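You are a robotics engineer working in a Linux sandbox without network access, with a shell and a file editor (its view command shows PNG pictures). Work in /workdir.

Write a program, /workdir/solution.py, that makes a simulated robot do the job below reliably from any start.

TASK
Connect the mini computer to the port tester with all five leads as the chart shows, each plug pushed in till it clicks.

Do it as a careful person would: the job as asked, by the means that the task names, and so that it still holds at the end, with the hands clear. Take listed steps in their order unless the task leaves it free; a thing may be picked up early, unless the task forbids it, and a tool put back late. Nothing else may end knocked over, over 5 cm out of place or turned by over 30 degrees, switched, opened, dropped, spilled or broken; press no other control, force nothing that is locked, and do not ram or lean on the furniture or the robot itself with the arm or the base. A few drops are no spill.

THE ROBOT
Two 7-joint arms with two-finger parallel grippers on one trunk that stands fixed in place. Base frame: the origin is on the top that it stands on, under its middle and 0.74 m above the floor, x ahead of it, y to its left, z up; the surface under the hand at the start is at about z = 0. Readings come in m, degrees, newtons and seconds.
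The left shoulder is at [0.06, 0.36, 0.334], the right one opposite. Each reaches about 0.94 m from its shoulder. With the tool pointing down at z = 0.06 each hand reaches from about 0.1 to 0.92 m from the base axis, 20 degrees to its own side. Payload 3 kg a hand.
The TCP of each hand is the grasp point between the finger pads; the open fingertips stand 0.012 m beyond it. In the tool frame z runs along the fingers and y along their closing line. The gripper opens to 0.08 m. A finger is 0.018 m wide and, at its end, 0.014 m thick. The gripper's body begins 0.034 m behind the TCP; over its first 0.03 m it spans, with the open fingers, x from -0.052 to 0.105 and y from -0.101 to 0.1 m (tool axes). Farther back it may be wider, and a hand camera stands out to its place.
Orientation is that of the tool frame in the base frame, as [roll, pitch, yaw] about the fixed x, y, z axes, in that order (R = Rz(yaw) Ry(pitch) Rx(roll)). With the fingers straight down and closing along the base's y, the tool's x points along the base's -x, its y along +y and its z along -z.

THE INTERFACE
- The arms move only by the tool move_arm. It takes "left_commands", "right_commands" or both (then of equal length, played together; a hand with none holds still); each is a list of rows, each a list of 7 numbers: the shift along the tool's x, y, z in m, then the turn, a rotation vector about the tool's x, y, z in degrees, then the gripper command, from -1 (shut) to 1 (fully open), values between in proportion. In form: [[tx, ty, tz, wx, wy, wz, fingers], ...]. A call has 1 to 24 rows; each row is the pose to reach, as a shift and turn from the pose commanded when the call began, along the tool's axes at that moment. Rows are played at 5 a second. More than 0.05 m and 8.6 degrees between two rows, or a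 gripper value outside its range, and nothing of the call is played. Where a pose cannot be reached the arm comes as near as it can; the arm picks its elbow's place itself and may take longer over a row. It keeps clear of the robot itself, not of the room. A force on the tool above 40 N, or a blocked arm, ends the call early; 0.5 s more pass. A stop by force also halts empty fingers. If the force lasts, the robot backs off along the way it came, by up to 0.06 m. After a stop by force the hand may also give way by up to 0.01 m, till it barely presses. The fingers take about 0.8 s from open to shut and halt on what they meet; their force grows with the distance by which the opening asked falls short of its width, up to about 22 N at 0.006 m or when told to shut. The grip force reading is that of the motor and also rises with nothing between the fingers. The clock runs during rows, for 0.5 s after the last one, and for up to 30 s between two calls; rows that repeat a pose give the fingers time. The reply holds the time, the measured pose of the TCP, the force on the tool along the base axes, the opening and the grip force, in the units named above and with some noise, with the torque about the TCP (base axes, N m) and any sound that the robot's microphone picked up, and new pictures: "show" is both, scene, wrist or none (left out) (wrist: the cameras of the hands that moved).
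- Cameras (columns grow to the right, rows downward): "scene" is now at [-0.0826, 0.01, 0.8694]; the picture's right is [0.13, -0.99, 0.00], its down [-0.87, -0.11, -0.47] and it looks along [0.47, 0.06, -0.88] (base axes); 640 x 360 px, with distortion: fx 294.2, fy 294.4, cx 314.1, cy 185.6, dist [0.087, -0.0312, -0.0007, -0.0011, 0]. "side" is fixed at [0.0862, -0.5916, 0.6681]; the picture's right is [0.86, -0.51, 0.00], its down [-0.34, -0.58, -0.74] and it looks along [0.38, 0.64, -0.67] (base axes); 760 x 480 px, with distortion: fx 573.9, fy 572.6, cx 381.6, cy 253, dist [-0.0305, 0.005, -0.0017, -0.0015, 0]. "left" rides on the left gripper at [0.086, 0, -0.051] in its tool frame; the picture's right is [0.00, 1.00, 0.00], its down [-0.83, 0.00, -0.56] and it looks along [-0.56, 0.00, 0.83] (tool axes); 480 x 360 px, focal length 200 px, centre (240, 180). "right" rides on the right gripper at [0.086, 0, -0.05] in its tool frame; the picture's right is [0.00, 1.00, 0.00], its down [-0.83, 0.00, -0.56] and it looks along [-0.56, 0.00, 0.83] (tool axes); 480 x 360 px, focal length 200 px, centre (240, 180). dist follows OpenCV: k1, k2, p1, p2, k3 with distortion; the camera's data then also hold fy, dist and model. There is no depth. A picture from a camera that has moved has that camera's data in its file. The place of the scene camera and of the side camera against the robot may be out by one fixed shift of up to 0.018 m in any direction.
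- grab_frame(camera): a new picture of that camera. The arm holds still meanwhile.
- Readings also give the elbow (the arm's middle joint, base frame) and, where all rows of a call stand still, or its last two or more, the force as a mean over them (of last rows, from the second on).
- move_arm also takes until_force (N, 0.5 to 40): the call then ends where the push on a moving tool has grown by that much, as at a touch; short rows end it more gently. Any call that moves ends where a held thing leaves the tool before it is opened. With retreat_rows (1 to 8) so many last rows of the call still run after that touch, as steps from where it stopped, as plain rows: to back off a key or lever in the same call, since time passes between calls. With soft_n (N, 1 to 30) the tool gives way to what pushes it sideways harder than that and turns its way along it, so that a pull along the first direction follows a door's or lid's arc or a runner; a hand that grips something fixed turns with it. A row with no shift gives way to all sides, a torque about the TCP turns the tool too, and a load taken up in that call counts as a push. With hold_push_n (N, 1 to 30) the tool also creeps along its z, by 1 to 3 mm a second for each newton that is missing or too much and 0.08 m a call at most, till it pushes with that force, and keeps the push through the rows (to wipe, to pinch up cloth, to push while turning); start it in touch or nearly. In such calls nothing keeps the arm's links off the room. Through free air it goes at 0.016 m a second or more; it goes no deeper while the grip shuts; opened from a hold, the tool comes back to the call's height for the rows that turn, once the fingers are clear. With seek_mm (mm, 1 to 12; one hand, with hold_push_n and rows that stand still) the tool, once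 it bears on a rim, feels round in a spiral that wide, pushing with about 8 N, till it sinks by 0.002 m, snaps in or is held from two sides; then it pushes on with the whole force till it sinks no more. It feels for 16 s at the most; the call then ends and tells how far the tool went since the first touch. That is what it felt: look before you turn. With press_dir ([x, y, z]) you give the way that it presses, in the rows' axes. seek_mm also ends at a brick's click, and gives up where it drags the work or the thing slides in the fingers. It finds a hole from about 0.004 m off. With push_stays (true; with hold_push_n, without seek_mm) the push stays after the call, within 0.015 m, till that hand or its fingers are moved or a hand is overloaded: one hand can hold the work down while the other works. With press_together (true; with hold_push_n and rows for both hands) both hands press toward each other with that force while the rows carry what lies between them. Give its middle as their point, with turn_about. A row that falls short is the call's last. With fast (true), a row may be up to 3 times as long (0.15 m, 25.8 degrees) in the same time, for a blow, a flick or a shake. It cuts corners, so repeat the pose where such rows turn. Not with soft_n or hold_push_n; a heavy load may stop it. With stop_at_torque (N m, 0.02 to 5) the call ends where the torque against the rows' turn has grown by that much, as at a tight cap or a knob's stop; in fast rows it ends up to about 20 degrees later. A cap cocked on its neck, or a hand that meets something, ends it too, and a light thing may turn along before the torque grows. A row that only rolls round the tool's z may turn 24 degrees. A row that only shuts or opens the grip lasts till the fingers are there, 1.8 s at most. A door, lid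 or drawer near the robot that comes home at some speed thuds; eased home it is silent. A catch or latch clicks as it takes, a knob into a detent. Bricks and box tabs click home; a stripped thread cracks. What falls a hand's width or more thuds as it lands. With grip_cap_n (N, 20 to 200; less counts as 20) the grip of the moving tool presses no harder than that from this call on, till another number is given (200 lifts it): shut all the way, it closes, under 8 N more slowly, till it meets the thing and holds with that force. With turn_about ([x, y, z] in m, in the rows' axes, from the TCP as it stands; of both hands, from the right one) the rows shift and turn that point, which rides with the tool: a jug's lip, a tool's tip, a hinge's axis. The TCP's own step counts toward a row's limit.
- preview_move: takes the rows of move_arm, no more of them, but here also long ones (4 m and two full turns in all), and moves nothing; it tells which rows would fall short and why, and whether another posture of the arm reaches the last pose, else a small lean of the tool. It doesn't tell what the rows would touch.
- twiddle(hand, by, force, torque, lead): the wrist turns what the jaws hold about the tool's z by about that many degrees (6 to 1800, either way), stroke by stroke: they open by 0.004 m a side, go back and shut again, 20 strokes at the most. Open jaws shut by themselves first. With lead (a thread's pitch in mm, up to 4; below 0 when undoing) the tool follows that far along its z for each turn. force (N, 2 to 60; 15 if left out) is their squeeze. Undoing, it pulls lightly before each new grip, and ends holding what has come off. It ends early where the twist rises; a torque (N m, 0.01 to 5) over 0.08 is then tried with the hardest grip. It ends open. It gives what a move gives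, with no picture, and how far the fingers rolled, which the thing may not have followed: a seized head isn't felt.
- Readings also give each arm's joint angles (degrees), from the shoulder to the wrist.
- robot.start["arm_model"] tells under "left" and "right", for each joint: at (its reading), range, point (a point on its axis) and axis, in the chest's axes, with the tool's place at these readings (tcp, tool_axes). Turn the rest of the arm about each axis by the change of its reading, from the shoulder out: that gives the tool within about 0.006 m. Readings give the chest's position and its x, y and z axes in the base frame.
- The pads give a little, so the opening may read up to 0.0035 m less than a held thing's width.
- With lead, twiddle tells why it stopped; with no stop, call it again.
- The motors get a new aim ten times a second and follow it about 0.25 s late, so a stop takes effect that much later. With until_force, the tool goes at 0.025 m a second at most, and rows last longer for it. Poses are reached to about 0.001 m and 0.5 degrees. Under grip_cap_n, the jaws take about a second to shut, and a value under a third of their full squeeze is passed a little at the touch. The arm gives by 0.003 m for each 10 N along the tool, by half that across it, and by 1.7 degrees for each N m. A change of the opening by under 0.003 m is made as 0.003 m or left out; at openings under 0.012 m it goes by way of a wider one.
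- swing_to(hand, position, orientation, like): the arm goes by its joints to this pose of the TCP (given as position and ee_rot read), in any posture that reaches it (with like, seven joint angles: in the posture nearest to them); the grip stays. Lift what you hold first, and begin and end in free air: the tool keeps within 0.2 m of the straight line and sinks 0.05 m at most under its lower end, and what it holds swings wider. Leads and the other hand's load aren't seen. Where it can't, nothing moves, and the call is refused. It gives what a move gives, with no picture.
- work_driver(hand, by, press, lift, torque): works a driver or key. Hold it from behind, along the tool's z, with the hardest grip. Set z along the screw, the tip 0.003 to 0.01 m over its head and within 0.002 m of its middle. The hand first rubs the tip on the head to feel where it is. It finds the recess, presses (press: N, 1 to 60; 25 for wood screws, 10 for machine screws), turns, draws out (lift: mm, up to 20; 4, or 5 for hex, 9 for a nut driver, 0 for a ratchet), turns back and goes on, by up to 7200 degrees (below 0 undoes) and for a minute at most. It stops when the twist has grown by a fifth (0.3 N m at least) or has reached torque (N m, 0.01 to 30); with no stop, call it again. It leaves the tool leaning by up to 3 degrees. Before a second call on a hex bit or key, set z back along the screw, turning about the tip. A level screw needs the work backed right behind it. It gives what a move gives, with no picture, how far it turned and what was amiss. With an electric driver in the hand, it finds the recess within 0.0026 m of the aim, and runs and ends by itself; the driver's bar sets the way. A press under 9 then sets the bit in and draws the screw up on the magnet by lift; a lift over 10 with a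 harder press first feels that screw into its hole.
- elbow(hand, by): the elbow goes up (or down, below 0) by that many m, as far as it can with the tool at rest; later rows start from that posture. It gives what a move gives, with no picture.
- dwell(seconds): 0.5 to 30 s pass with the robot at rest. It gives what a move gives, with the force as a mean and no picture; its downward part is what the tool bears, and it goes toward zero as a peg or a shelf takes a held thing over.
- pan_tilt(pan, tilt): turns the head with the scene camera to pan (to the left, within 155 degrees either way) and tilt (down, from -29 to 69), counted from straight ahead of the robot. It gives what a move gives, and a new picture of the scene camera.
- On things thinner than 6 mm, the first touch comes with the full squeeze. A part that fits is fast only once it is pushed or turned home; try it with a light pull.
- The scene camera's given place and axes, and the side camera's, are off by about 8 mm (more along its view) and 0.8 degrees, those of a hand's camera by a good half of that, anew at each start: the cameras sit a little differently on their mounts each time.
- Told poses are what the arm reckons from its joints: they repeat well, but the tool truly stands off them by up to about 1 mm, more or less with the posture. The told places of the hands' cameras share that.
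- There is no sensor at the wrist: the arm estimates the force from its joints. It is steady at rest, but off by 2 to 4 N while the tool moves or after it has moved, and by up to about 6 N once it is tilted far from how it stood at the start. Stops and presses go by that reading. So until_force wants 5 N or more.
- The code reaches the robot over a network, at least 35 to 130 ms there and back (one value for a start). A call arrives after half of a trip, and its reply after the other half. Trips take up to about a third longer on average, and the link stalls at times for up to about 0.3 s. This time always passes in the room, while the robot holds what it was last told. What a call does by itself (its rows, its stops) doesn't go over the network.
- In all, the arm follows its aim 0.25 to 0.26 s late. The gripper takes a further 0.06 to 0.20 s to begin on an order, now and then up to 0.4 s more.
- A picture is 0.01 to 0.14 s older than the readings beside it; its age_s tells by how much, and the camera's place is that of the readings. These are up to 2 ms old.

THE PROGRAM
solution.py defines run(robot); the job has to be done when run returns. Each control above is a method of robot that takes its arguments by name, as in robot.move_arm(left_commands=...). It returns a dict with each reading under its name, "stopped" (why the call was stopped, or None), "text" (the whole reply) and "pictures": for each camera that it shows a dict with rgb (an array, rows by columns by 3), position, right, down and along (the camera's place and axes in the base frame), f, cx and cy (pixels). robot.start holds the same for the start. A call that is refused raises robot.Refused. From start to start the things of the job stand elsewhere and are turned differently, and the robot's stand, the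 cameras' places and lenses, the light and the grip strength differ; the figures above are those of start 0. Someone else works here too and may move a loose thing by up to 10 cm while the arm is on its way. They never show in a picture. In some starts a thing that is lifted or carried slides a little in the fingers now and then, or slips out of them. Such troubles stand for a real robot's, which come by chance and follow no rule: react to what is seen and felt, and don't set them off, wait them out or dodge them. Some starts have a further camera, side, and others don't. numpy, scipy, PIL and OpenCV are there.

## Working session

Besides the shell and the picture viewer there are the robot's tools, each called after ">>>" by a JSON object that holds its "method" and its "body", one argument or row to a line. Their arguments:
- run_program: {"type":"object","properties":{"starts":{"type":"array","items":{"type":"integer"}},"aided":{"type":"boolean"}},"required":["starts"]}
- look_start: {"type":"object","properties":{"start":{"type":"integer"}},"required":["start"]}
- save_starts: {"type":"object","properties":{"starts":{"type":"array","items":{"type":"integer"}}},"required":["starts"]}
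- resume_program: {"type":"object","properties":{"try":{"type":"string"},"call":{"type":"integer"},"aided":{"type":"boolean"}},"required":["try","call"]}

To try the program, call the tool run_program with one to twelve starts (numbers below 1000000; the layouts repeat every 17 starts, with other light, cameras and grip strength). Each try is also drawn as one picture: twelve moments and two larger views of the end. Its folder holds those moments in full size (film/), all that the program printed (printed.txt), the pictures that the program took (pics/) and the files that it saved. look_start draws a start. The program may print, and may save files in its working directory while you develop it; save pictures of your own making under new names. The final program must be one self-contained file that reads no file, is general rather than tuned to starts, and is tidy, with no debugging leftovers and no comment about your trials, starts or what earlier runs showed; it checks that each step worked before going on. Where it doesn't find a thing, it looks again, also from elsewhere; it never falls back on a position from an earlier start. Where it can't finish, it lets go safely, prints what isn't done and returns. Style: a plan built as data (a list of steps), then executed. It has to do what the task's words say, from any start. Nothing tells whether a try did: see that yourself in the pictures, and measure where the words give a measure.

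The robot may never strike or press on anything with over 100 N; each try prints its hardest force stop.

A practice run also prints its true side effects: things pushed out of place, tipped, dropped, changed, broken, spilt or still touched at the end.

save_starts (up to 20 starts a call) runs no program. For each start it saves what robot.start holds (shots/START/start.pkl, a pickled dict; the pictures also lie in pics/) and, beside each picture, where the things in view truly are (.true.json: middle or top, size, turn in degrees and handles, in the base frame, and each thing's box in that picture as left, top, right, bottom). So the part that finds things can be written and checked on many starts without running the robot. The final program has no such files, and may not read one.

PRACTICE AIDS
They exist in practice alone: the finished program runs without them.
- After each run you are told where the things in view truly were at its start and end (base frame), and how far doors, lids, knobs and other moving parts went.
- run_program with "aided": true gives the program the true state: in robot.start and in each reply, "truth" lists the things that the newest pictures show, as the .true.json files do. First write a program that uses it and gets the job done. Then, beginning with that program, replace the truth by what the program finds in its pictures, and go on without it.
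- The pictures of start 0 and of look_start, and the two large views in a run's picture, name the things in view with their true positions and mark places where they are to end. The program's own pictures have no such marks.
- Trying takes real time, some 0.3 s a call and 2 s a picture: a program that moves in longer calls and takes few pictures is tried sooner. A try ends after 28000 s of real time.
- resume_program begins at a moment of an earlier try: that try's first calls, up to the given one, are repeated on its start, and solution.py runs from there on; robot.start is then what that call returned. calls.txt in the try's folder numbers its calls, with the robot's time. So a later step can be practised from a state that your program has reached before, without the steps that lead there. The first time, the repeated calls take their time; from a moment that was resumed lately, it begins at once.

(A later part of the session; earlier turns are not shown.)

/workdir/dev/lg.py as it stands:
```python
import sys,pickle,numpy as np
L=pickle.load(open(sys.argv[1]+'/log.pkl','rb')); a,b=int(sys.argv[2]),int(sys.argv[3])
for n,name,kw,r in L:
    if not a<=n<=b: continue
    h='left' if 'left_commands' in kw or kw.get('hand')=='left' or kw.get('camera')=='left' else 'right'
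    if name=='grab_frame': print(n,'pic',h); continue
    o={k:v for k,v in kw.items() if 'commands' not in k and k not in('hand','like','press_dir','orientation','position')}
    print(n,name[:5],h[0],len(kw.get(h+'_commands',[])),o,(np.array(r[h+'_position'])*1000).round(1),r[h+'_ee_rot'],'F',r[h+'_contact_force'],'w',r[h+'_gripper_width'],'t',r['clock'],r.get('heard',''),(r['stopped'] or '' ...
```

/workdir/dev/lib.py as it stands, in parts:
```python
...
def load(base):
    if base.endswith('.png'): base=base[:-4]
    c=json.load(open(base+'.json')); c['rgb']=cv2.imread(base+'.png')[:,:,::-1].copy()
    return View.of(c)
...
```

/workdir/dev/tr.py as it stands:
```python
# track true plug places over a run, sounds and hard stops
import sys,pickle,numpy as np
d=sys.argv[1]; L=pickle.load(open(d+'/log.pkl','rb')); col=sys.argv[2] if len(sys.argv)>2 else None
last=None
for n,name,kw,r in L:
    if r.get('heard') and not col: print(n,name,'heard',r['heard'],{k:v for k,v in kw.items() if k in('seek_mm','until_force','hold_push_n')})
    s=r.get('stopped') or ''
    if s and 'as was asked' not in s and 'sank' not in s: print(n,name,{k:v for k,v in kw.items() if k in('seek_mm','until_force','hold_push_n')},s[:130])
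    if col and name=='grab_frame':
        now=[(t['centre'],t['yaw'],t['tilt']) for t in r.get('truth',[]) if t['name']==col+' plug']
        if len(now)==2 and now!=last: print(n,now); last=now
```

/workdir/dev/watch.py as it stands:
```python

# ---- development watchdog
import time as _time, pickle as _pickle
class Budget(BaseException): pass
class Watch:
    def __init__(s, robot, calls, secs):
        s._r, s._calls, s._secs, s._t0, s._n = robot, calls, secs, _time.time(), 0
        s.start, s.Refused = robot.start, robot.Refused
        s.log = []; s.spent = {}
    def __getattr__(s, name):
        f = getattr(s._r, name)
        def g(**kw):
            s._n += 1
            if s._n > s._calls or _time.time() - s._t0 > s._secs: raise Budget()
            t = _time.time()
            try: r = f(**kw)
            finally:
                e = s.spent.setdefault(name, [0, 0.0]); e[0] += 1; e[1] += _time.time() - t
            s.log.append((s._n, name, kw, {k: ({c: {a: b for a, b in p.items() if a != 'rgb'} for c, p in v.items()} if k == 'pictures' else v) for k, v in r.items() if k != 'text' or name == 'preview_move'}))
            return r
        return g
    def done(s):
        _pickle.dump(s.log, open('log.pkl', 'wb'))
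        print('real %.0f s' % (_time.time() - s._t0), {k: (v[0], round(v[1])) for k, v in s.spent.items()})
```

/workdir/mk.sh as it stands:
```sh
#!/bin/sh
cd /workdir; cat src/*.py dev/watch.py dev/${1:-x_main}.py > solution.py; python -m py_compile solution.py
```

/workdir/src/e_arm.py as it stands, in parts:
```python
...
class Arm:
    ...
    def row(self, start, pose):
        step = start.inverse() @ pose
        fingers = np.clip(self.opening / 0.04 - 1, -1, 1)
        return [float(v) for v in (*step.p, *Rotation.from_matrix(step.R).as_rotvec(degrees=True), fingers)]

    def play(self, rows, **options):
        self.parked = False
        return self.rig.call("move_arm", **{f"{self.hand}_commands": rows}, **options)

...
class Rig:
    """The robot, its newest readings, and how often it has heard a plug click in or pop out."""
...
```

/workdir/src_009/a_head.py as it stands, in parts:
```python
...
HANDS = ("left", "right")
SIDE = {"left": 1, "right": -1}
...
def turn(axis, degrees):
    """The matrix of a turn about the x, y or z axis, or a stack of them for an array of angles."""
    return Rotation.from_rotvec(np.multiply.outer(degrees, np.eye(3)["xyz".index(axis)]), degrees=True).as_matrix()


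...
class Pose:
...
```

>>> {"method": "run_program", "body": {
  "starts": [62,63,64,67],
  "aided": true
}}

```text
start 62: the program ran to its end; ended at 761 s after 394 calls; force stops 0; side effects: none; picture: runs/010_start62/film.png
truly, at the start (base frame, m): black lead middle [0.402, 0.133, 0.002]; black plug middle [0.444, 0.381, 0.006], turned -10.0 degrees; black plug middle [0.355, -0.114, 0.006], turned 173.0 degrees; blue lead middle [0.203, 0.027, 0.002]; blue plug middle [0.169, 0.286, 0.007], turned 6.0 degrees; blue plug middle [0.244, -0.231, 0.007], turned -170.0 degrees; white lead middle [0.416, 0.036, 0.003]; white plug middle [0.374, 0.293, 0.006], turned 15.0 degrees; white plug middle [0.418, -0.226, 0.006], turned -174.0 degrees; red lead middle [0.234, -0.051, 0.003]; red plug middle [0.264, 0.199, 0.005], turned -8.0 degrees; red plug middle [0.195, -0.3, 0.005], turned 175.0 degrees; green lead middle [0.342, -0.07, 0.002]; green plug middle [0.304, 0.188, 0.005], turned 8.0 degrees; green plug middle [0.378, -0.328, 0.005], turned -172.0 degrees; wiring chart middle [0.667, -0.003, 0.158], turned -90.0 degrees
truly, at the end (base frame, m): black lead middle [0.306, 0.118, 0.013]; black plug middle [0.427, 0.234, 0.03], turned -90.0 degrees; black plug middle [0.424, -0.026, 0.03], turned -90.0 degrees; blue lead middle [0.309, 0.051, 0.014]; blue plug middle [0.43, 0.198, 0.03], turned -90.0 degrees; blue plug middle [0.43, -0.098, 0.03], turned -90.0 degrees; white lead middle [0.32, 0.025, 0.015]; white plug middle [0.426, 0.162, 0.03], turned -90.0 degrees; white plug middle [0.426, 0.01, 0.03], turned -89.0 degrees; red lead middle [0.305, -0.003, 0.017]; red plug middle [0.427, 0.126, 0.03], turned -90.0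 degrees; red plug middle [0.427, -0.134, 0.03], turned -90.0 degrees; green lead middle [0.303, -0.025, 0.013]; green plug middle [0.43, 0.09, 0.03], turned -90.0 degrees; green plug middle [0.43, -0.062, 0.03], turned -90.0 degrees
#0 c26 white>c [374. 288.] h104 s1.28 connect 0.000 
#1 c45 black>t [ 355. -110.] h-96 s0.89 sweep 0.014 
#2 c61 black>t [320. -64.] h-57 s0.76 shift 0.003 
#3 c76 black>t [352. -14.] h-26 s0.85 connect 0.000 
SABOTAGE black tester 0.006 pops 0
#4 c96 green>c [300. 180.] h72 s1.29 connect 0.000 
#5 c114 red>c [262. 195.] h81 s1.28 connect 0.000 
#6 c130 blue>c [168. 279.] h97 s1.23 sweep 0.006 
#7 c149 blue>c [216. 258.] h124 s1.28 connect 0.000 
SABOTAGE blue computer 0.04 pops 1
inspect c166 pops 1/0 blu>c inf whi>c 5.4 red>c -1.2 gre>c -0.2 bla>t 1.6
The blue plug has come out of the computer.
#8 c172 blue>c [385. 212.] h21 s1.27 sweep 0.010 
#9 c191 blue>c [329. 201.] h-1 s1.31 shift 0.003 
#10 c207 blue>c [380. 227.] h12 s1.27 connect 0.002 
#11 c227 blue>t [ 238. -208.] h-81 s1.29 shift 0.003 
#12 c242 blue>t [ 267. -201.] h-73 s1.29 connect 0.000 
#13 c262 black>c [431. 363.] h43 s0.98 sweep 0.007 
#14 c279 white>t [ 412. -232.] h-61 s1.26 sweep 0.010 
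#15 c295 white>t [ 386. -250.] h-32 s1.27 connect 0.000 
#16 c312 green>t [ 369. -304.] h-59 s1.28 connect 0.000 
#17 c331 black>c [301. 397.] h78 s1.05 connect 0.000 
#18 c346 red>t [ 199. -261.] h-93 s1.22 sweep 0.005 
#19 c360 red>t [ 247. -250.] h-85 s1.17 tow 0.007 
#20 c377 red>t [ 272. -215.] h-65 s1.28 connect 0.000 
inspect c392 pops 1/1 bla>c -0.2 blu>c -1.4 whi>c 4.4 red>c -1.4 gre>c -0.6 bla>t 2.4 blu>t -1.0 whi>t -1.0 red>t -1.0 gre>t -0.6
All five leads are connected.
real 1463 s {'swing_to': (25, 87), 'move_arm': (290, 1251), 'grab_frame': (72, 83), 'elbow': (7, 12)}

start 63: the program ran to its end; ended at 1103 s after 566 calls; force stops 1, the hardest at 51 N; side effects: none; picture: runs/010_start63/film.png
truly, at the start (base frame, m): black lead middle [0.278, -0.066, 0.002]; black plug middle [0.268, 0.186, 0.006], turned 3.0 degrees; black plug middle [0.283, -0.318, 0.006], turned -178.0 degrees; blue lead middle [0.242, 0.163, 0.005]; blue plug middle [0.312, 0.409, 0.007], turned -10.0 degrees; blue plug middle [0.19, -0.088, 0.007], turned 166.0 degrees; white lead middle [0.321, 0.034, 0.002]; white plug middle [0.335, 0.295, 0.006], turned -3.0 degrees; white plug middle [0.301, -0.229, 0.006], turned 177.0 degrees; red lead middle [0.206, -0.033, 0.002]; red plug middle [0.209, 0.219, 0.005], turned -1.0 degrees; red plug middle [0.201, -0.286, 0.005], turned 179.0 degrees; green lead middle [0.299, 0.139, 0.003]; green plug middle [0.232, 0.39, 0.005], turned 7.0 degrees; green plug middle [0.342, -0.115, 0.005], turned -179.0 degrees; wiring chart middle [0.614, 0.056, 0.158], turned -89.0 degrees
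truly, at the end (base frame, m): black lead middle [0.258, 0.093, 0.014]; black plug middle [0.377, 0.234, 0.03], turned -90.0 degrees; black plug middle [0.377, -0.026, 0.03], turned -90.0 degrees; blue lead middle [0.261, 0.056, 0.013]; blue plug middle [0.38, 0.198, 0.03], turned -89.0 degrees; blue plug middle [0.38, -0.097, 0.03], turned -90.0 degrees; white lead middle [0.241, 0.065, 0.014]; white plug middle [0.376, 0.162, 0.03], turned -90.0 degrees; white plug middle [0.375, 0.009, 0.03], turned -86.0 degrees; red lead middle [0.257, 0.0, 0.014]; red plug middle [0.377, 0.126, 0.03], turned -90.0 degrees; red plug middle [0.377, -0.134, 0.03], turned -90.0 degrees; green lead middle [0.265, 0.058, 0.013]; green plug middle [0.38, 0.09, 0.03], turned -90.0 degrees; green plug middle [0.378, -0.062, 0.03], turned -90.0 degrees
#0 c28 green>t [ 342. -109.] h-89 s1.27 sweep 0.016 
#1 c46 white>c [335. 283.] h82 s1.26 sweep 0.014 
#2 c65 green>t [ 278. -120.] h-82 s1.29 shift 0.004 
#3 c82 white>c [278. 292.] h83 s1.26 shift 0.003 
#4 c99 white>t [ 295. -165.] h-88 s1.27 sweep 0.012 
#5 c114 white>t [ 274. -178.] h-81 s1.27 connect 0.000 
Trying again, as the left arm stopped: stopped in row 3 (left hand): the force on the tool changed by as much as was asked; the commanded pose now lies on the row's line, as far along as the tool got.
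#6 c147 white>t [359.  -2.] h22 s1.25 tow 0.007 
#7 c164 white>t [308. -31.] h6 s1.26 connect 0.002 
#8 c183 red>c [210. 216.] h88 s1.29 shift 0.003 
#9 c201 blue>t [193. -83.] h-104 s1.27 shift 0.003 
#10 c216 green>t [ 167. -171.] h-114 s1.27 connect 0.000 
SABOTAGE green tester 0.006 pops 0
#11 c238 black>c [243. 179.] h-92 s0.80 tow 0.011 
#12 c255 white>c [305. 280.] h63 s1.26 sweep 0.012 
Trying again, as the right arm stopped: the pose is out of reach.
#13 c265 white>c [305. 280.] h62 s1.25 sweep 0.016 
#14 c282 white>c [297. 281.] h34 s1.25 connect 0.000 
#15 c299 red>c [161. 217.] h99 s1.28 connect 0.000 
#16 c318 blue>t [168. -82.] h-118 s1.27 shift 0.005 
#17 c335 black>c [192. 114.] h106 s0.88 shift 0.003 
#18 c352 blue>t [ 138. -110.] h-119 s1.27 connect 0.000 
SABOTAGE blue tester 0.04 pops 1
inspect c369 pops 1/0 whi>c 4.6 red>c -1.0 blu>t inf whi>t 0.2 gre>t 1.8
The blue plug has come out of the tester.
#19 c376 blue>t [ 339. -142.] h-34 s1.28 sweep 0.005 
#20 c390 blue>t [ 298. -169.] h-56 s1.28 sweep 0.007 
#21 c404 blue>t [ 281. -166.] h-47 s1.28 connect 0.002 
#22 c424 blue>c [260. 313.] h69 s1.29 sweep 0.018 
#23 c441 blue>c [283. 304.] h70 s1.28 connect 0.000 
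#24 c458 black>c [134. 109.] h133 s0.92 connect 0.000 
#25 c478 black>t [ 262. -190.] h-82 s0.93 connect 0.000 
#26 c494 green>c [252. 337.] h61 s1.25 sweep 0.007 
#27 c512 green>c [261. 335.] h100 s1.29 connect 0.000 
#28 c531 red>t [ 197. -228.] h-79 s1.30 sweep 0.005 
#29 c549 red>t [ 199. -222.] h-89 s1.27 connect 0.000 
inspect c564 pops 1/1 bla>c 0.0 blu>c -1.0 whi>c 5.2 red>c -1.2 gre>c -0.8 bla>t -0.2 blu>t -1.2 whi>t 0.6 red>t -1.6 gre>t 1.0
All five leads are connected.
real 2152 s {'swing_to': (43, 149), 'move_arm': (412, 1836), 'grab_frame': (101, 110), 'elbow': (10, 15)}

start 64: the program ran to its end; ended at 782 s after 409 calls; force stops 0; side effects: none; picture: runs/010_start64/film.png
truly, at the start (base frame, m): black lead middle [0.321, 0.202, 0.002]; black plug middle [0.314, 0.454, 0.006], turned 1.0 degrees; black plug middle [0.327, -0.05, 0.006], turned -178.0 degrees; blue lead middle [0.211, 0.065, 0.002]; blue plug middle [0.166, 0.322, 0.007], turned 10.0 degrees; blue plug middle [0.254, -0.193, 0.007], turned -170.0 degrees; white lead middle [0.375, 0.185, 0.002]; white plug middle [0.359, 0.448, 0.006], turned 3.0 degrees; white plug middle [0.387, -0.078, 0.006], turned -177.0 degrees; red lead middle [0.267, 0.17, 0.002]; red plug middle [0.263, 0.422, 0.005], turned 1.0 degrees; red plug middle [0.269, -0.083, 0.005], turned -179.0 degrees; green lead middle [0.339, 0.079, 0.002]; green plug middle [0.35, 0.34, 0.005], turned -3.0 degrees; green plug middle [0.325, -0.182, 0.005], turned 177.0 degrees; port tester middle [0.491, 0.038, 0.039], turned -90.0 degrees
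truly, at the end (base frame, m): black lead middle [0.306, 0.194, 0.014]; black plug middle [0.427, 0.334, 0.03], turned -90.0 degrees; black plug middle [0.427, 0.074, 0.03], turned -90.0 degrees; blue lead middle [0.308, 0.15, 0.017]; blue plug middle [0.43, 0.297, 0.03], turned -90.0 degrees; blue plug middle [0.43, 0.002, 0.03], turned -90.0 degrees; white lead middle [0.318, 0.128, 0.013]; white plug middle [0.426, 0.262, 0.03], turned -90.0 degrees; white plug middle [0.426, 0.11, 0.03], turned -89.0 degrees; red lead middle [0.308, 0.103, 0.012]; red plug middle [0.427, 0.226, 0.03], turned -90.0 degrees; red plug middle [0.427, -0.034, 0.03], turned -90.0 degrees; green lead middle [0.313, 0.08, 0.014]; green plug middle [0.428, 0.19, 0.03], turned -90.0 degrees; green plug middle [0.43, 0.038, 0.03], turned -90.0 degrees
#0 c28 white>t [387. -73.] h-86 s1.27 sweep 0.013 other
#1 c47 white>c [362. 401.] h87 s1.25 sweep 0.013 
#2 c61 white>c [341. 367.] h49 s1.25 connect 0.000 
#3 c78 green>c [296. 327.] h72 s1.31 shift 0.003 
#4 c93 green>c [326. 298.] h52 s1.30 connect 0.000 
SABOTAGE green computer 0.006 pops 0
#5 c114 black>t [281. -45.] h-86 s0.79 shift 0.004 
#6 c129 red>t [269. -79.] h-90 s1.28 connect 0.000 
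#7 c150 red>c [262. 382.] h86 s1.29 connect 0.000 
Trying again, as the right arm stopped: the pose is out of reach.
#8 c158 red>c [262. 381.] h86 s1.29 shift 0.004 
#9 c173 red>c [352. 319.] h34 s1.29 connect 0.002 
#10 c192 black>t [174. -35.] h-129 s0.94 connect 0.000 
SABOTAGE black tester 0.04 pops 1
inspect c210 pops 1/0 whi>c 4.8 red>c -2.2 gre>c 0.0 bla>t inf red>t -0.8
The black plug has come out of the tester.
#11 c218 black>t [387.  63.] h-17 s0.88 sweep 0.005 
#12 c232 black>t [365.  32.] h-30 s0.89 connect 0.002 
#13 c247 blue>c [165. 316.] h100 s1.24 tow 0.009 
#14 c265 blue>c [222. 248.] h59 s1.23 sweep 0.006 
#15 c283 blue>c [235. 240.] h92 s1.28 connect 0.000 
#16 c302 white>t [ 347. -151.] h-69 s1.27 shift 0.005 
#17 c317 white>t [ 373. -155.] h-44 s1.27 connect 0.000 
#18 c336 green>t [ 322. -190.] h-85 s1.27 connect 0.000 
#19 c353 black>c [317. 485.] h76 s0.82 tow 0.011 
#20 c372 black>c [291. 398.] h80 s0.89 connect 0.000 
#21 c391 blue>t [ 252. -126.] h-87 s1.28 connect 0.000 
inspect c407 pops 1/1 bla>c 0.4 blu>c -1.4 whi>c 5.0 red>c -1.8 gre>c 0.2 bla>t 0.8 blu>t -1.0 whi>t -0.8 red>t -0.4 gre>t -0.6
All five leads are connected.
real 1544 s {'swing_to': (26, 83), 'move_arm': (296, 1328), 'grab_frame': (75, 84), 'elbow': (12, 17)}

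start 67: the program ran to its end; ended at 802 s after 413 calls; force stops 0; side effects: none; picture: runs/010_start67/film.png
truly, at the start (base frame, m): black lead middle [0.343, -0.036, 0.002]; black plug middle [0.351, 0.215, 0.006], turned -2.0 degrees; black plug middle [0.332, -0.288, 0.006], turned 178.0 degrees; blue lead middle [0.221, 0.061, 0.003]; blue plug middle [0.224, 0.318, 0.007], turned -11.0 degrees; blue plug middle [0.146, -0.173, 0.007], turned 140.0 degrees; white lead middle [0.382, 0.058, 0.002]; white plug middle [0.364, 0.321, 0.006], turned 4.0 degrees; white plug middle [0.398, -0.205, 0.006], turned -176.0 degrees; red lead middle [0.19, -0.069, 0.002]; red plug middle [0.136, 0.177, 0.005], turned 12.0 degrees; red plug middle [0.243, -0.316, 0.005], turned -168.0 degrees; green lead middle [0.296, 0.085, 0.002]; green plug middle [0.287, 0.346, 0.005], turned 2.0 degrees; green plug middle [0.302, -0.176, 0.005], turned -178.0 degrees; wiring chart middle [0.668, 0.04, 0.158], turned -89.0 degrees
truly, at the end (base frame, m): black lead middle [0.304, 0.099, 0.012]; black plug middle [0.426, 0.233, 0.029], turned -89.0 degrees; black plug middle [0.427, -0.026, 0.03], turned -90.0 degrees; blue lead middle [0.31, 0.055, 0.014]; blue plug middle [0.43, 0.198, 0.03], turned -90.0 degrees; blue plug middle [0.43, -0.098, 0.03], turned -90.0 degrees; white lead middle [0.322, 0.047, 0.015]; white plug middle [0.426, 0.162, 0.03], turned -91.0 degrees; white plug middle [0.426, 0.01, 0.031], turned -90.0 degrees; red lead middle [0.306, -0.003, 0.016]; red plug middle [0.427, 0.126, 0.03], turned -89.0 degrees; red plug middle [0.427, -0.134, 0.031], turned -90.0 degrees; green lead middle [0.305, 0.055, 0.016]; green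 plug middle [0.43, 0.09, 0.03], turned -90.0 degrees; green plug middle [0.427, -0.062, 0.03], turned -90.0 degrees
#0 c28 white>t [ 398. -201.] h-86 s1.26 shift 0.003 
#1 c45 white>c [365. 277.] h91 s1.27 sweep 0.009 
Trying again, as the lead resists.
#2 c62 white>t [ 395. -206.] h-82 s1.26 sweep 0.009 
#3 c80 white>c [357. 292.] h78 s1.26 sweep 0.007 
#4 c95 white>c [320. 296.] h87 s1.28 connect 0.000 
#5 c113 black>c [306. 204.] h87 s0.92 shift 0.004 
#6 c130 white>t [ 324. -214.] h-81 s1.28 shift 0.005 
#7 c145 green>t [ 273. -170.] h-87 s1.27 connect 0.000 
SABOTAGE green tester 0.006 pops 0
#8 c166 black>c [252. 237.] h105 s0.90 connect 0.000 
#9 c186 black>t [ 309. -189.] h-80 s0.97 connect 0.000 
#10 c202 blue>c [223. 312.] h79 s1.23 tow 0.008 
#11 c221 blue>c [214. 242.] h107 s1.29 connect 0.000 
SABOTAGE blue computer 0.04 pops 1
inspect c238 pops 1/0 bla>c 1.2 blu>c inf whi>c 5.2 bla>t -0.0 gre>t 1.8
The blue plug has come out of the computer.
#12 c244 blue>c [383. 221.] h21 s1.28 tow 0.014 
Trying again, as the lead resists.
#13 c265 blue>c [382. 201.] h12 s1.28 shift 0.004 
#14 c281 blue>c [320. 265.] h51 s1.28 connect 0.002 
#15 c300 blue>t [ 141. -192.] h-107 s1.29 connect 0.000 
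#16 c320 red>c [137. 175.] h102 s1.28 connect 0.000 
#17 c340 white>t [ 375. -248.] h-79 s1.27 connect 0.000 
#18 c362 green>c [284. 341.] h68 s1.30 connect 0.000 
#19 c377 red>t [ 235. -281.] h-89 s1.18 sweep 0.005 
#20 c396 red>t [ 262. -294.] h-105 s1.27 connect 0.000 
inspect c411 pops 1/1 bla>c 3.6 blu>c -1.0 whi>c 4.4 red>c -1.2 gre>c -0.6 bla>t 1.6 blu>t -0.6 whi>t -0.8 red>t -0.8 gre>t 2.6
All five leads are connected.
real 1562 s {'swing_to': (35, 120), 'move_arm': (292, 1305), 'grab_frame': (73, 85), 'elbow': (13, 18)}
```

```bash
cd /workdir; python dev/tr.py runs/010_start63 | grep -v snap | cut -c1-170; python dev/lg.py runs/010_start63 115 142 | cut -c1-200; echo; python dev/lg.py runs/010_start63 255 260 j| cut -c1-220; echo;  python dev/lg.py runs/010_start64 150 154 j | cut -c1-220; python dev/lg.py runs/010_start62 83 90 | cut -c1-200
```

```text
137 move_arm {} stopped in row 5 (left hand): the force on the tool passed its limit at 51 N (the readings are from after the stop); the commanded
362 move_arm heard pop {}
115 move_ l 3 {} [ 273.7 -172.9  115.1] [-179.7, 12.0, 98.8] F [-1.8, 1.0, 0.3] w 0.0338 t 210.6    
116 move_ l 3 {} [ 273.8 -172.9   59.6] [179.8, 12.0, 98.7] F [-0.5, 0.2, 0.8] w 0.0338 t 211.8    
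117 move_ l 8 {'until_force': 8} [ 273.6 -173.4   28.4] [179.8, 12.0, 98.8] F [-0.8, 0.7, -0.1] w 0.0338 t 214.0    
118 move_ l 12 {'until_force': 6} [ 273.1 -173.3   14.8] [-179.7, 12.0, 98.8] F [-1.8, 0.3, 0.3] w 0.0338 t 217.0    
119 move_ l 2 {} [ 273.4 -173.4   15.5] [-179.7, 12.0, 98.9] F [-2.2, 0.1, 2.4] w 0.0191 t 218.3    
120 move_ l 16 {} [327.1   9.4  70.7] [-179.6, 12.3, 179.8] F [-0.6, -0.1, -1.1] w 0.0191 t 222.1    
121 move_ l 10 {'until_force': 8} [345.4   8.8  40.2] [-179.6, 11.8, -179.7] F [-0.2, 0.7, -0.6] w 0.0191 t 224.7    
122 move_ l 12 {'until_force': 6} [356.4   9.8  39.3] [-179.7, 11.6, -179.7] F [-1.4, 0.3, 0.2] w 0.0191 t 227.4  in row 10 (left hand): the force on the tool changed by as much as was asked; the comm
123 move_ l 5 {'hold_push_n': 27, 'seek_mm': 4} [360.5  11.3  39.6] [179.5, 10.2, 178.6] F [-2.0, -0.7, 0.6] w 0.0191 t 239.5  in row 5 (left hand): it sank and bears again, or is held from two sides;
124 move_ l 15 {'hold_push_n': 30} [361.1  11.3  39.7] [179.4, 9.5, 178.3] F [-29.7, 3.3, 5.7] w 0.0191 t 243.3    
125 move_ l 6 {'until_force': 15} [358.7  10.8  39.2] [179.5, 10.3, 178.6] F [-4.4, 0.2, 0.3] w 0.0191 t 245.3  in row 6 (left hand): the force on the tool changed by as much as was asked; the command
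126 move_ l 5 {'until_force': 15} [349.4  10.   40.1] [-179.9, 11.7, -180.0] F [-0.9, 0.3, -1.3] w 0.0191 t 246.8    
127 move_ l 9 {'until_force': 6} [355.8   9.4  38.4] [-179.6, 12.0, -180.0] F [-2.2, 1.0, 0.1] w 0.0191 t 248.7  in row 6 (left hand): the force on the tool changed by as much as was asked; the comman
128 move_ l 5 {'hold_push_n': 27, 'seek_mm': 6} [360.7  11.1  39.3] [179.6, 9.5, 178.6] F [-2.5, 0.6, -0.3] w 0.0191 t 256.9  in row 5 (left hand): it sank and bears again, or is held from two sides; 
129 move_ l 15 {'hold_push_n': 30} [361.4  11.2  39.5] [179.4, 8.8, 178.3] F [-27.7, 4.5, 4.4] w 0.0191 t 260.4    
130 move_ l 6 {'until_force': 15} [358.9  11.1  39. ] [179.5, 9.6, 178.6] F [-5.4, 0.5, 2.3] w 0.0191 t 262.3  in row 6 (left hand): the force on the tool changed by as much as was asked; the commande
131 move_ l 5 {'until_force': 15} [349.4   9.2  40.2] [-179.9, 11.9, 179.9] F [-0.1, 0.7, 0.9] w 0.0191 t 263.9    
132 move_ l 9 {'until_force': 6} [355.7   9.1  40.7] [-179.9, 11.9, 179.9] F [-1.5, 0.0, 0.6] w 0.0191 t 266.0  in row 7 (left hand): the force on the tool changed by as much as was asked; the command
133 move_ l 5 {'hold_push_n': 27, 'seek_mm': 9} [361.   10.9  39. ] [179.3, 9.8, 179.4] F [-2.2, 0.3, -0.9] w 0.0191 t 273.0  in row 5 (left hand): it sank and bears again, or is held from two sides; 
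134 move_ l 15 {'hold_push_n': 30} [361.5  10.8  39.1] [179.2, 9.3, 179.2] F [-30.5, 3.7, 5.2] w 0.0191 t 276.6    
135 move_ l 7 {'until_force': 15} [361.3  10.7  38.7] [179.4, 10.2, 179.4] F [-1.1, 0.2, 0.1] w 0.0191 t 278.6  in row 7 (left hand): the force on the tool changed by as much as was asked; the command
136 move_ l 5 {'until_force': 15} [358.5  10.5  38.6] [179.4, 10.3, 179.6] F [-8.1, 0.6, 1.7] w 0.0191 t 279.8  in row 3 (left hand): the force on the tool changed by as much as was asked; the command
137 move_ l 17 {} [358.3   7.8  62.4] [178.3, 9.2, 174.5] F [-1.6, 1.5, -1.3] w 0.0191 t 281.2  in row 5 (left hand): the force on the tool passed its limit at 51 N (the readings are from after the   
138 move_ l 17 {'until_force': 6} [358.1   6.6  60. ] [178.5, 9.5, 174.0] F [-0.5, 1.0, 0.5] w 0.0191 t 282.4  in row 3 (left hand): the force on the tool changed by as much as was asked; the commande
139 move_ l 2 {} [358.    6.7  59.9] [178.4, 9.9, 174.0] F [-0.5, 0.1, -0.4] w 0.0259 t 283.6    
140 move_ l 2 {} [358.3   7.5 115.2] [178.5, 9.9, 174.0] F [0.1, 1.2, -1.5] w 0.0259 t 284.6    
141 move_ l 8 {} [341.9 199.3 250.4] [-180.0, -25.1, 179.9] F [-0.2, -0.2, -0.7] w 0.0259 t 286.8    
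142 elbow l 0 {'by': 0.2} [342.1 199.1 250.4] [-180.0, -25.2, 179.9] F [-1.4, 0.4, -0.1] w 0.0259 t 288.3    

255 pic right
256 move_ r 13 {} [253.  163.8 115.1] [-176.5, -27.6, -54.7] F [0.9, 0.8, -0.9] w 0.0 t 497.2    [65.0, 28.6, 11.8, 112.2, -33.1, 60.9, -28.2]
257 move_ r 3 {} [253.7 163.7 199.8] [-176.5, -27.5, -54.8] F [1.0, 0.2, -0.6] w 0.0 t 498.4    [63.7, 20.1, 13.9, 111.3, -29.3, 68.9, -33.1]
258 swing r 0 {} [247.2 149.9 200.8] [-180.0, -32.0, -45.6] F [0.3, 1.3, 0.2] w 0.0 t 500.0    [89.5, 18.9, -12.4, 113.8, -24.4, 68.0, -43.9]
259 move_ r 5 {} [247.6 149.9 192.9] [180.0, -32.1, -45.6] F [0.5, 1.1, 1.3] w 0.0 t 500.8    [89.3, 19.6, -12.3, 114.0, -24.5, 67.2, -43.6]
260 move_ r 19 {} [341.6 200.  249.7] [-179.9, -24.9, -179.7] F [-0.8, 0.7, -1.4] w 0.0 t 505.6    [65.9, 26.4, -10.2, 93.5, 25.6, 76.7, 46.3]

150 pic right
151 move_ r 3 {} [262.  376.1 115.1] [-179.7, 11.7, -93.0] F [-0.9, -0.7, 2.0] w 0.0301 t 283.4    [56.4, 50.7, 23.1, 81.7, -22.7, 40.4, -1.1]
152 move_ r 3 {} [262.1 376.9 111.1] [-179.7, 11.8, -93.0] F [-0.4, -0.2, 2.2] w 0.0301 t 284.2    [56.5, 51.2, 22.9, 81.5, -22.8, 40.1, -1.0]
153 move_ r 14 {} [390.4 198.9 249.6] [179.8, -25.0, 179.6] F [-0.3, -0.1, 1.4] w 0.0301 t 287.5    [40.1, 31.9, 17.2, 86.5, 12.0, 77.2, 52.2]
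154 pic right
83 move_ l 10 {'until_force': 8} [393.3 -24.6  39.5] [-179.9, 11.9, -179.8] F [-0.6, -0.1, 0.6] w 0.01 t 154.1    
84 move_ l 12 {'until_force': 6} [407.  -25.7  39.2] [-179.8, 11.9, -180.0] F [-2.2, -2.1, 0.6] w 0.01 t 157.2  in row 12 (left hand): the force on the tool changed by as much as was asked; the comman
85 move_ l 5 {'hold_push_n': 27, 'seek_mm': 4} [415.3 -25.7  39.5] [178.9, 10.7, -179.5] F [-1.8, 1.1, 0.3] w 0.01 t 161.3 snap in row 5 (left hand): it sank and bears again, or is held from two sides
86 move_ l 6 {} [412.5 -25.8  39.7] [179.0, 10.9, -179.3] F [8.5, -1.0, -2.4] w 0.01 t 163.1    
87 move_ l 2 {} [412.5 -25.8  39.6] [179.0, 10.9, -179.3] F [-0.3, 1.0, -0.5] w 0.0169 t 164.7    
88 move_ l 2 {} [409.4 -25.9 115.7] [178.8, 10.7, -179.5] F [-0.5, -0.1, -0.9] w 0.0169 t 165.7    
89 move_ l 8 {} [ 389.7 -199.4  250.1] [179.9, -25.2, -180.0] F [-0.1, 1.6, -1.3] w 0.0169 t 167.9    
90 pic left
```

```bash
cd /workdir && python - <<'E'
import pickle,numpy as np,glob
for d in ['runs/010_start63']:
    L=pickle.load(open(d+'/log.pkl','rb'))
    for n,name,kw,r in L:
        if n in (114,): print([ (t['centre'],t['yaw'],t['tilt']) for t in r['truth'] if t['name']=='white plug'])
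        if 119<=n<=136: print(n,r['left_contact_force'],r['left_moment'],r['left_gripper_force'])
for d in sorted(glob.glob('runs/009_*')+glob.glob('runs/010_*')):
    L=pickle.load(open(d+'/log.pkl','rb'))
    for n,name,kw,r in L:
        if kw.get('hold_push_n')==30:
            h='left' if 'left_commands' in kw else 'right'; print(d[-2:],n,r[h+'_gripper_width'],r[h+'_position'],r[h+'_contact_force'],r[h+'_moment'],r.get('heard'))
E
cat > dev/x_jam.py <<'E'

def run(robot):
    import pickle
    robot.start["arm_model"] = {h: dict(point=[[0.06, 0.36 * SIDE[h], 0.0]]) for h in HANDS}
    robot.start.setdefault("chest position", [0, 0, 0.334])
    rig = Rig(robot); arm = rig.arms["left"]; arm.opening = 0.0
    def state(tag):
        r = rig.reply; print(tag, (np.array(r["left_position"]) * 1000).round(1), r["left_ee_rot"], r["left_contact_force"], r["left_moment"], r.get("heard"), r["clock"])
        t = robot.grab_frame(camera="left")["truth"]; print('   ', [{k: v for k, v in x.items() if k in ('centre', 'yaw', 'tilt')} for x in t if x["name"] == "white plug"][-1:])
    state("start")
    X = np.array([1.0, 0, 0])
    base = arm.pose; mouth = np.array([0.386, 0.010, 0.03])
    for axis, a in (("y", 6), ("y", -6), ("z", 3), ("z", -3)):
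        pose = arm.pose
        rows = []
        for k in (0, 0, 0, 0.25, 0.5, 0.75, 1, 1, 1, 1, 0.5, 0, 0):
            T = turn(axis, a * k); rows.append(arm.row(pose, Pose(mouth + T @ (pose.p - mouth), T @ pose.R)))
        arm.play(rows, hold_push_n=27, press_dir=(pose.R.T @ X).tolist())
        state((axis, a))
        if rig.clicks: break
E
./mk.sh x_jam
```

```text
[([0.337, 0.341, 0.006], -11.0, 90), ([0.275, -0.181, 0.006], -171.0, 90)]
119 [-2.2, 0.1, 2.4] [-0.08, -0.16, 0.11] 43.9
120 [-0.6, -0.1, -1.1] [0.03, -0.05, 0.13] 43.7
121 [-0.2, 0.7, -0.6] [0.02, -0.05, 0.29] 43.5
122 [-1.4, 0.3, 0.2] [0.1, 0.0, 0.17] 44.1
123 [-2.0, -0.7, 0.6] [0.09, -0.16, 0.21] 44.0
124 [-29.7, 3.3, 5.7] [0.06, -0.02, 0.21] 43.5
125 [-4.4, 0.2, 0.3] [-0.07, -0.1, 0.13] 44.3
126 [-0.9, 0.3, -1.3] [0.13, -0.18, 0.2] 43.6
127 [-2.2, 1.0, 0.1] [-0.01, 0.07, 0.17] 44.2
128 [-2.5, 0.6, -0.3] [0.03, -0.37, 0.15] 44.5
129 [-27.7, 4.5, 4.4] [0.06, -0.12, 0.28] 44.7
130 [-5.4, 0.5, 2.3] [0.05, 0.03, 0.2] 43.5
131 [-0.1, 0.7, 0.9] [-0.03, 0.0, 0.16] 43.6
132 [-1.5, 0.0, 0.6] [0.14, 0.06, 0.17] 44.0
133 [-2.2, 0.3, -0.9] [-0.03, -0.17, 0.21] 43.9
134 [-30.5, 3.7, 5.2] [-0.19, -0.05, 0.41] 44.1
135 [-1.1, 0.2, 0.1] [0.02, -0.13, 0.24] 44.1
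136 [-8.1, 0.6, 1.7] [0.03, -0.07, 0.19] 44.3
51 298 0.0194 [0.4216, 0.1627, 0.0395] [-30.1, -4.7, 2.7] [-0.22, 0.16, -0.39] snap
58 249 0.0193 [0.4159, 0.0109, 0.0414] [-28.9, 3.8, 5.7] [-0.16, 0.17, 0.09] None
58 254 0.0193 [0.4165, 0.0106, 0.0401] [-31.2, 5.3, 6.9] [-0.25, 0.02, -0.05] None
58 259 0.0193 [0.4206, 0.0104, 0.0378] [-29.5, 6.6, 4.7] [-0.46, -0.02, 0.14] snap
62 217 0.0143 [0.4178, 0.1985, 0.038] [-30.3, -10.4, 3.9] [-0.23, 0.0, -0.51] snap
63 124 0.0191 [0.3611, 0.0113, 0.0397] [-29.7, 3.3, 5.7] [0.06, -0.02, 0.21] None
63 129 0.0191 [0.3614, 0.0112, 0.0395] [-27.7, 4.5, 4.4] [0.06, -0.12, 0.28] None
63 134 0.0191 [0.3615, 0.0108, 0.0391] [-30.5, 3.7, 5.2] [-0.19, -0.05, 0.41] None
```

>>> {"method": "resume_program", "body": {
  "try": "010_start63",
  "call": 123,
  "aided": true
}}

```text
start 63: the program ran to its end; ended at 246 s after 5 calls; force stops 0; side effects: test screen lead b is still touched; picture: runs/011_start63/film.png
truly, at the start (base frame, m): black lead middle [0.278, -0.066, 0.002]; black plug middle [0.268, 0.186, 0.006], turned 3.0 degrees; black plug middle [0.283, -0.318, 0.006], turned -178.0 degrees; blue lead middle [0.242, 0.163, 0.005]; blue plug middle [0.312, 0.409, 0.007], turned -10.0 degrees; blue plug middle [0.19, -0.088, 0.007], turned 166.0 degrees; white lead middle [0.321, 0.034, 0.002]; white plug middle [0.335, 0.295, 0.006], turned -3.0 degrees; white plug middle [0.301, -0.229, 0.006], turned 177.0 degrees; red lead middle [0.206, -0.033, 0.002]; red plug middle [0.209, 0.219, 0.005], turned -1.0 degrees; red plug middle [0.201, -0.286, 0.005], turned 179.0 degrees; green lead middle [0.299, 0.139, 0.003]; green plug middle [0.232, 0.39, 0.005], turned 7.0 degrees; green plug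 middle [0.342, -0.115, 0.005], turned -179.0 degrees; wiring chart middle [0.614, 0.056, 0.158], turned -89.0 degrees
truly, at the end (base frame, m): black lead middle [0.257, -0.068, 0.002]; black plug middle [0.245, 0.183, 0.006], turned 5.0 degrees; black plug middle [0.282, -0.317, 0.006], turned -164.0 degrees; blue lead middle [0.236, 0.167, 0.004]; blue plug middle [0.313, 0.414, 0.007], turned -31.0 degrees; blue plug middle [0.19, -0.088, 0.007], turned 166.0 degrees; white lead middle [0.295, 0.13, 0.014]; white plug middle [0.337, 0.353, 0.006], turned 5.0 degrees; white plug middle [0.376, 0.011, 0.032], turned -91.0 degrees; red lead middle [0.206, -0.033, 0.002]; red plug middle [0.209, 0.219, 0.005], turned -1.0 degrees; red plug middle [0.201, -0.286, 0.005], turned 179.0 degrees; green lead middle [0.231, 0.073, 0.004]; green plug middle [0.237, 0.331, 0.005], turned 6.0 degrees; green plug middle [0.158, -0.172, 0.005], turned 149.0 degrees; port tester middle [0.441, -0.062, 0.039], turned -90.0 degrees
start [360.5  11.1  39.3] [179.5, 10.2, 178.6] [-2.0, -0.7, 0.6] [0.09, -0.16, 0.21] None 239.5
    [{'centre': [0.372, 0.011, 0.033], 'yaw': -91.0, 'tilt': 81}]
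('y', 6) [361.1  11.2  39.6] [179.3, 9.3, 178.1] [-29.0, 3.8, 5.8] [0.06, 0.04, 0.26] None 243.0
    [{'centre': [0.372, 0.011, 0.033], 'yaw': -92.0, 'tilt': 81}]
('y', -6) [364.9  10.6  38.9] [179.1, 9.8, 178.2] [-23.6, -1.2, -0.4] [0.1, 0.03, 0.32] snap 246.3
    [{'centre': [0.376, 0.011, 0.032], 'yaw': -91.0, 'tilt': 82}]
```

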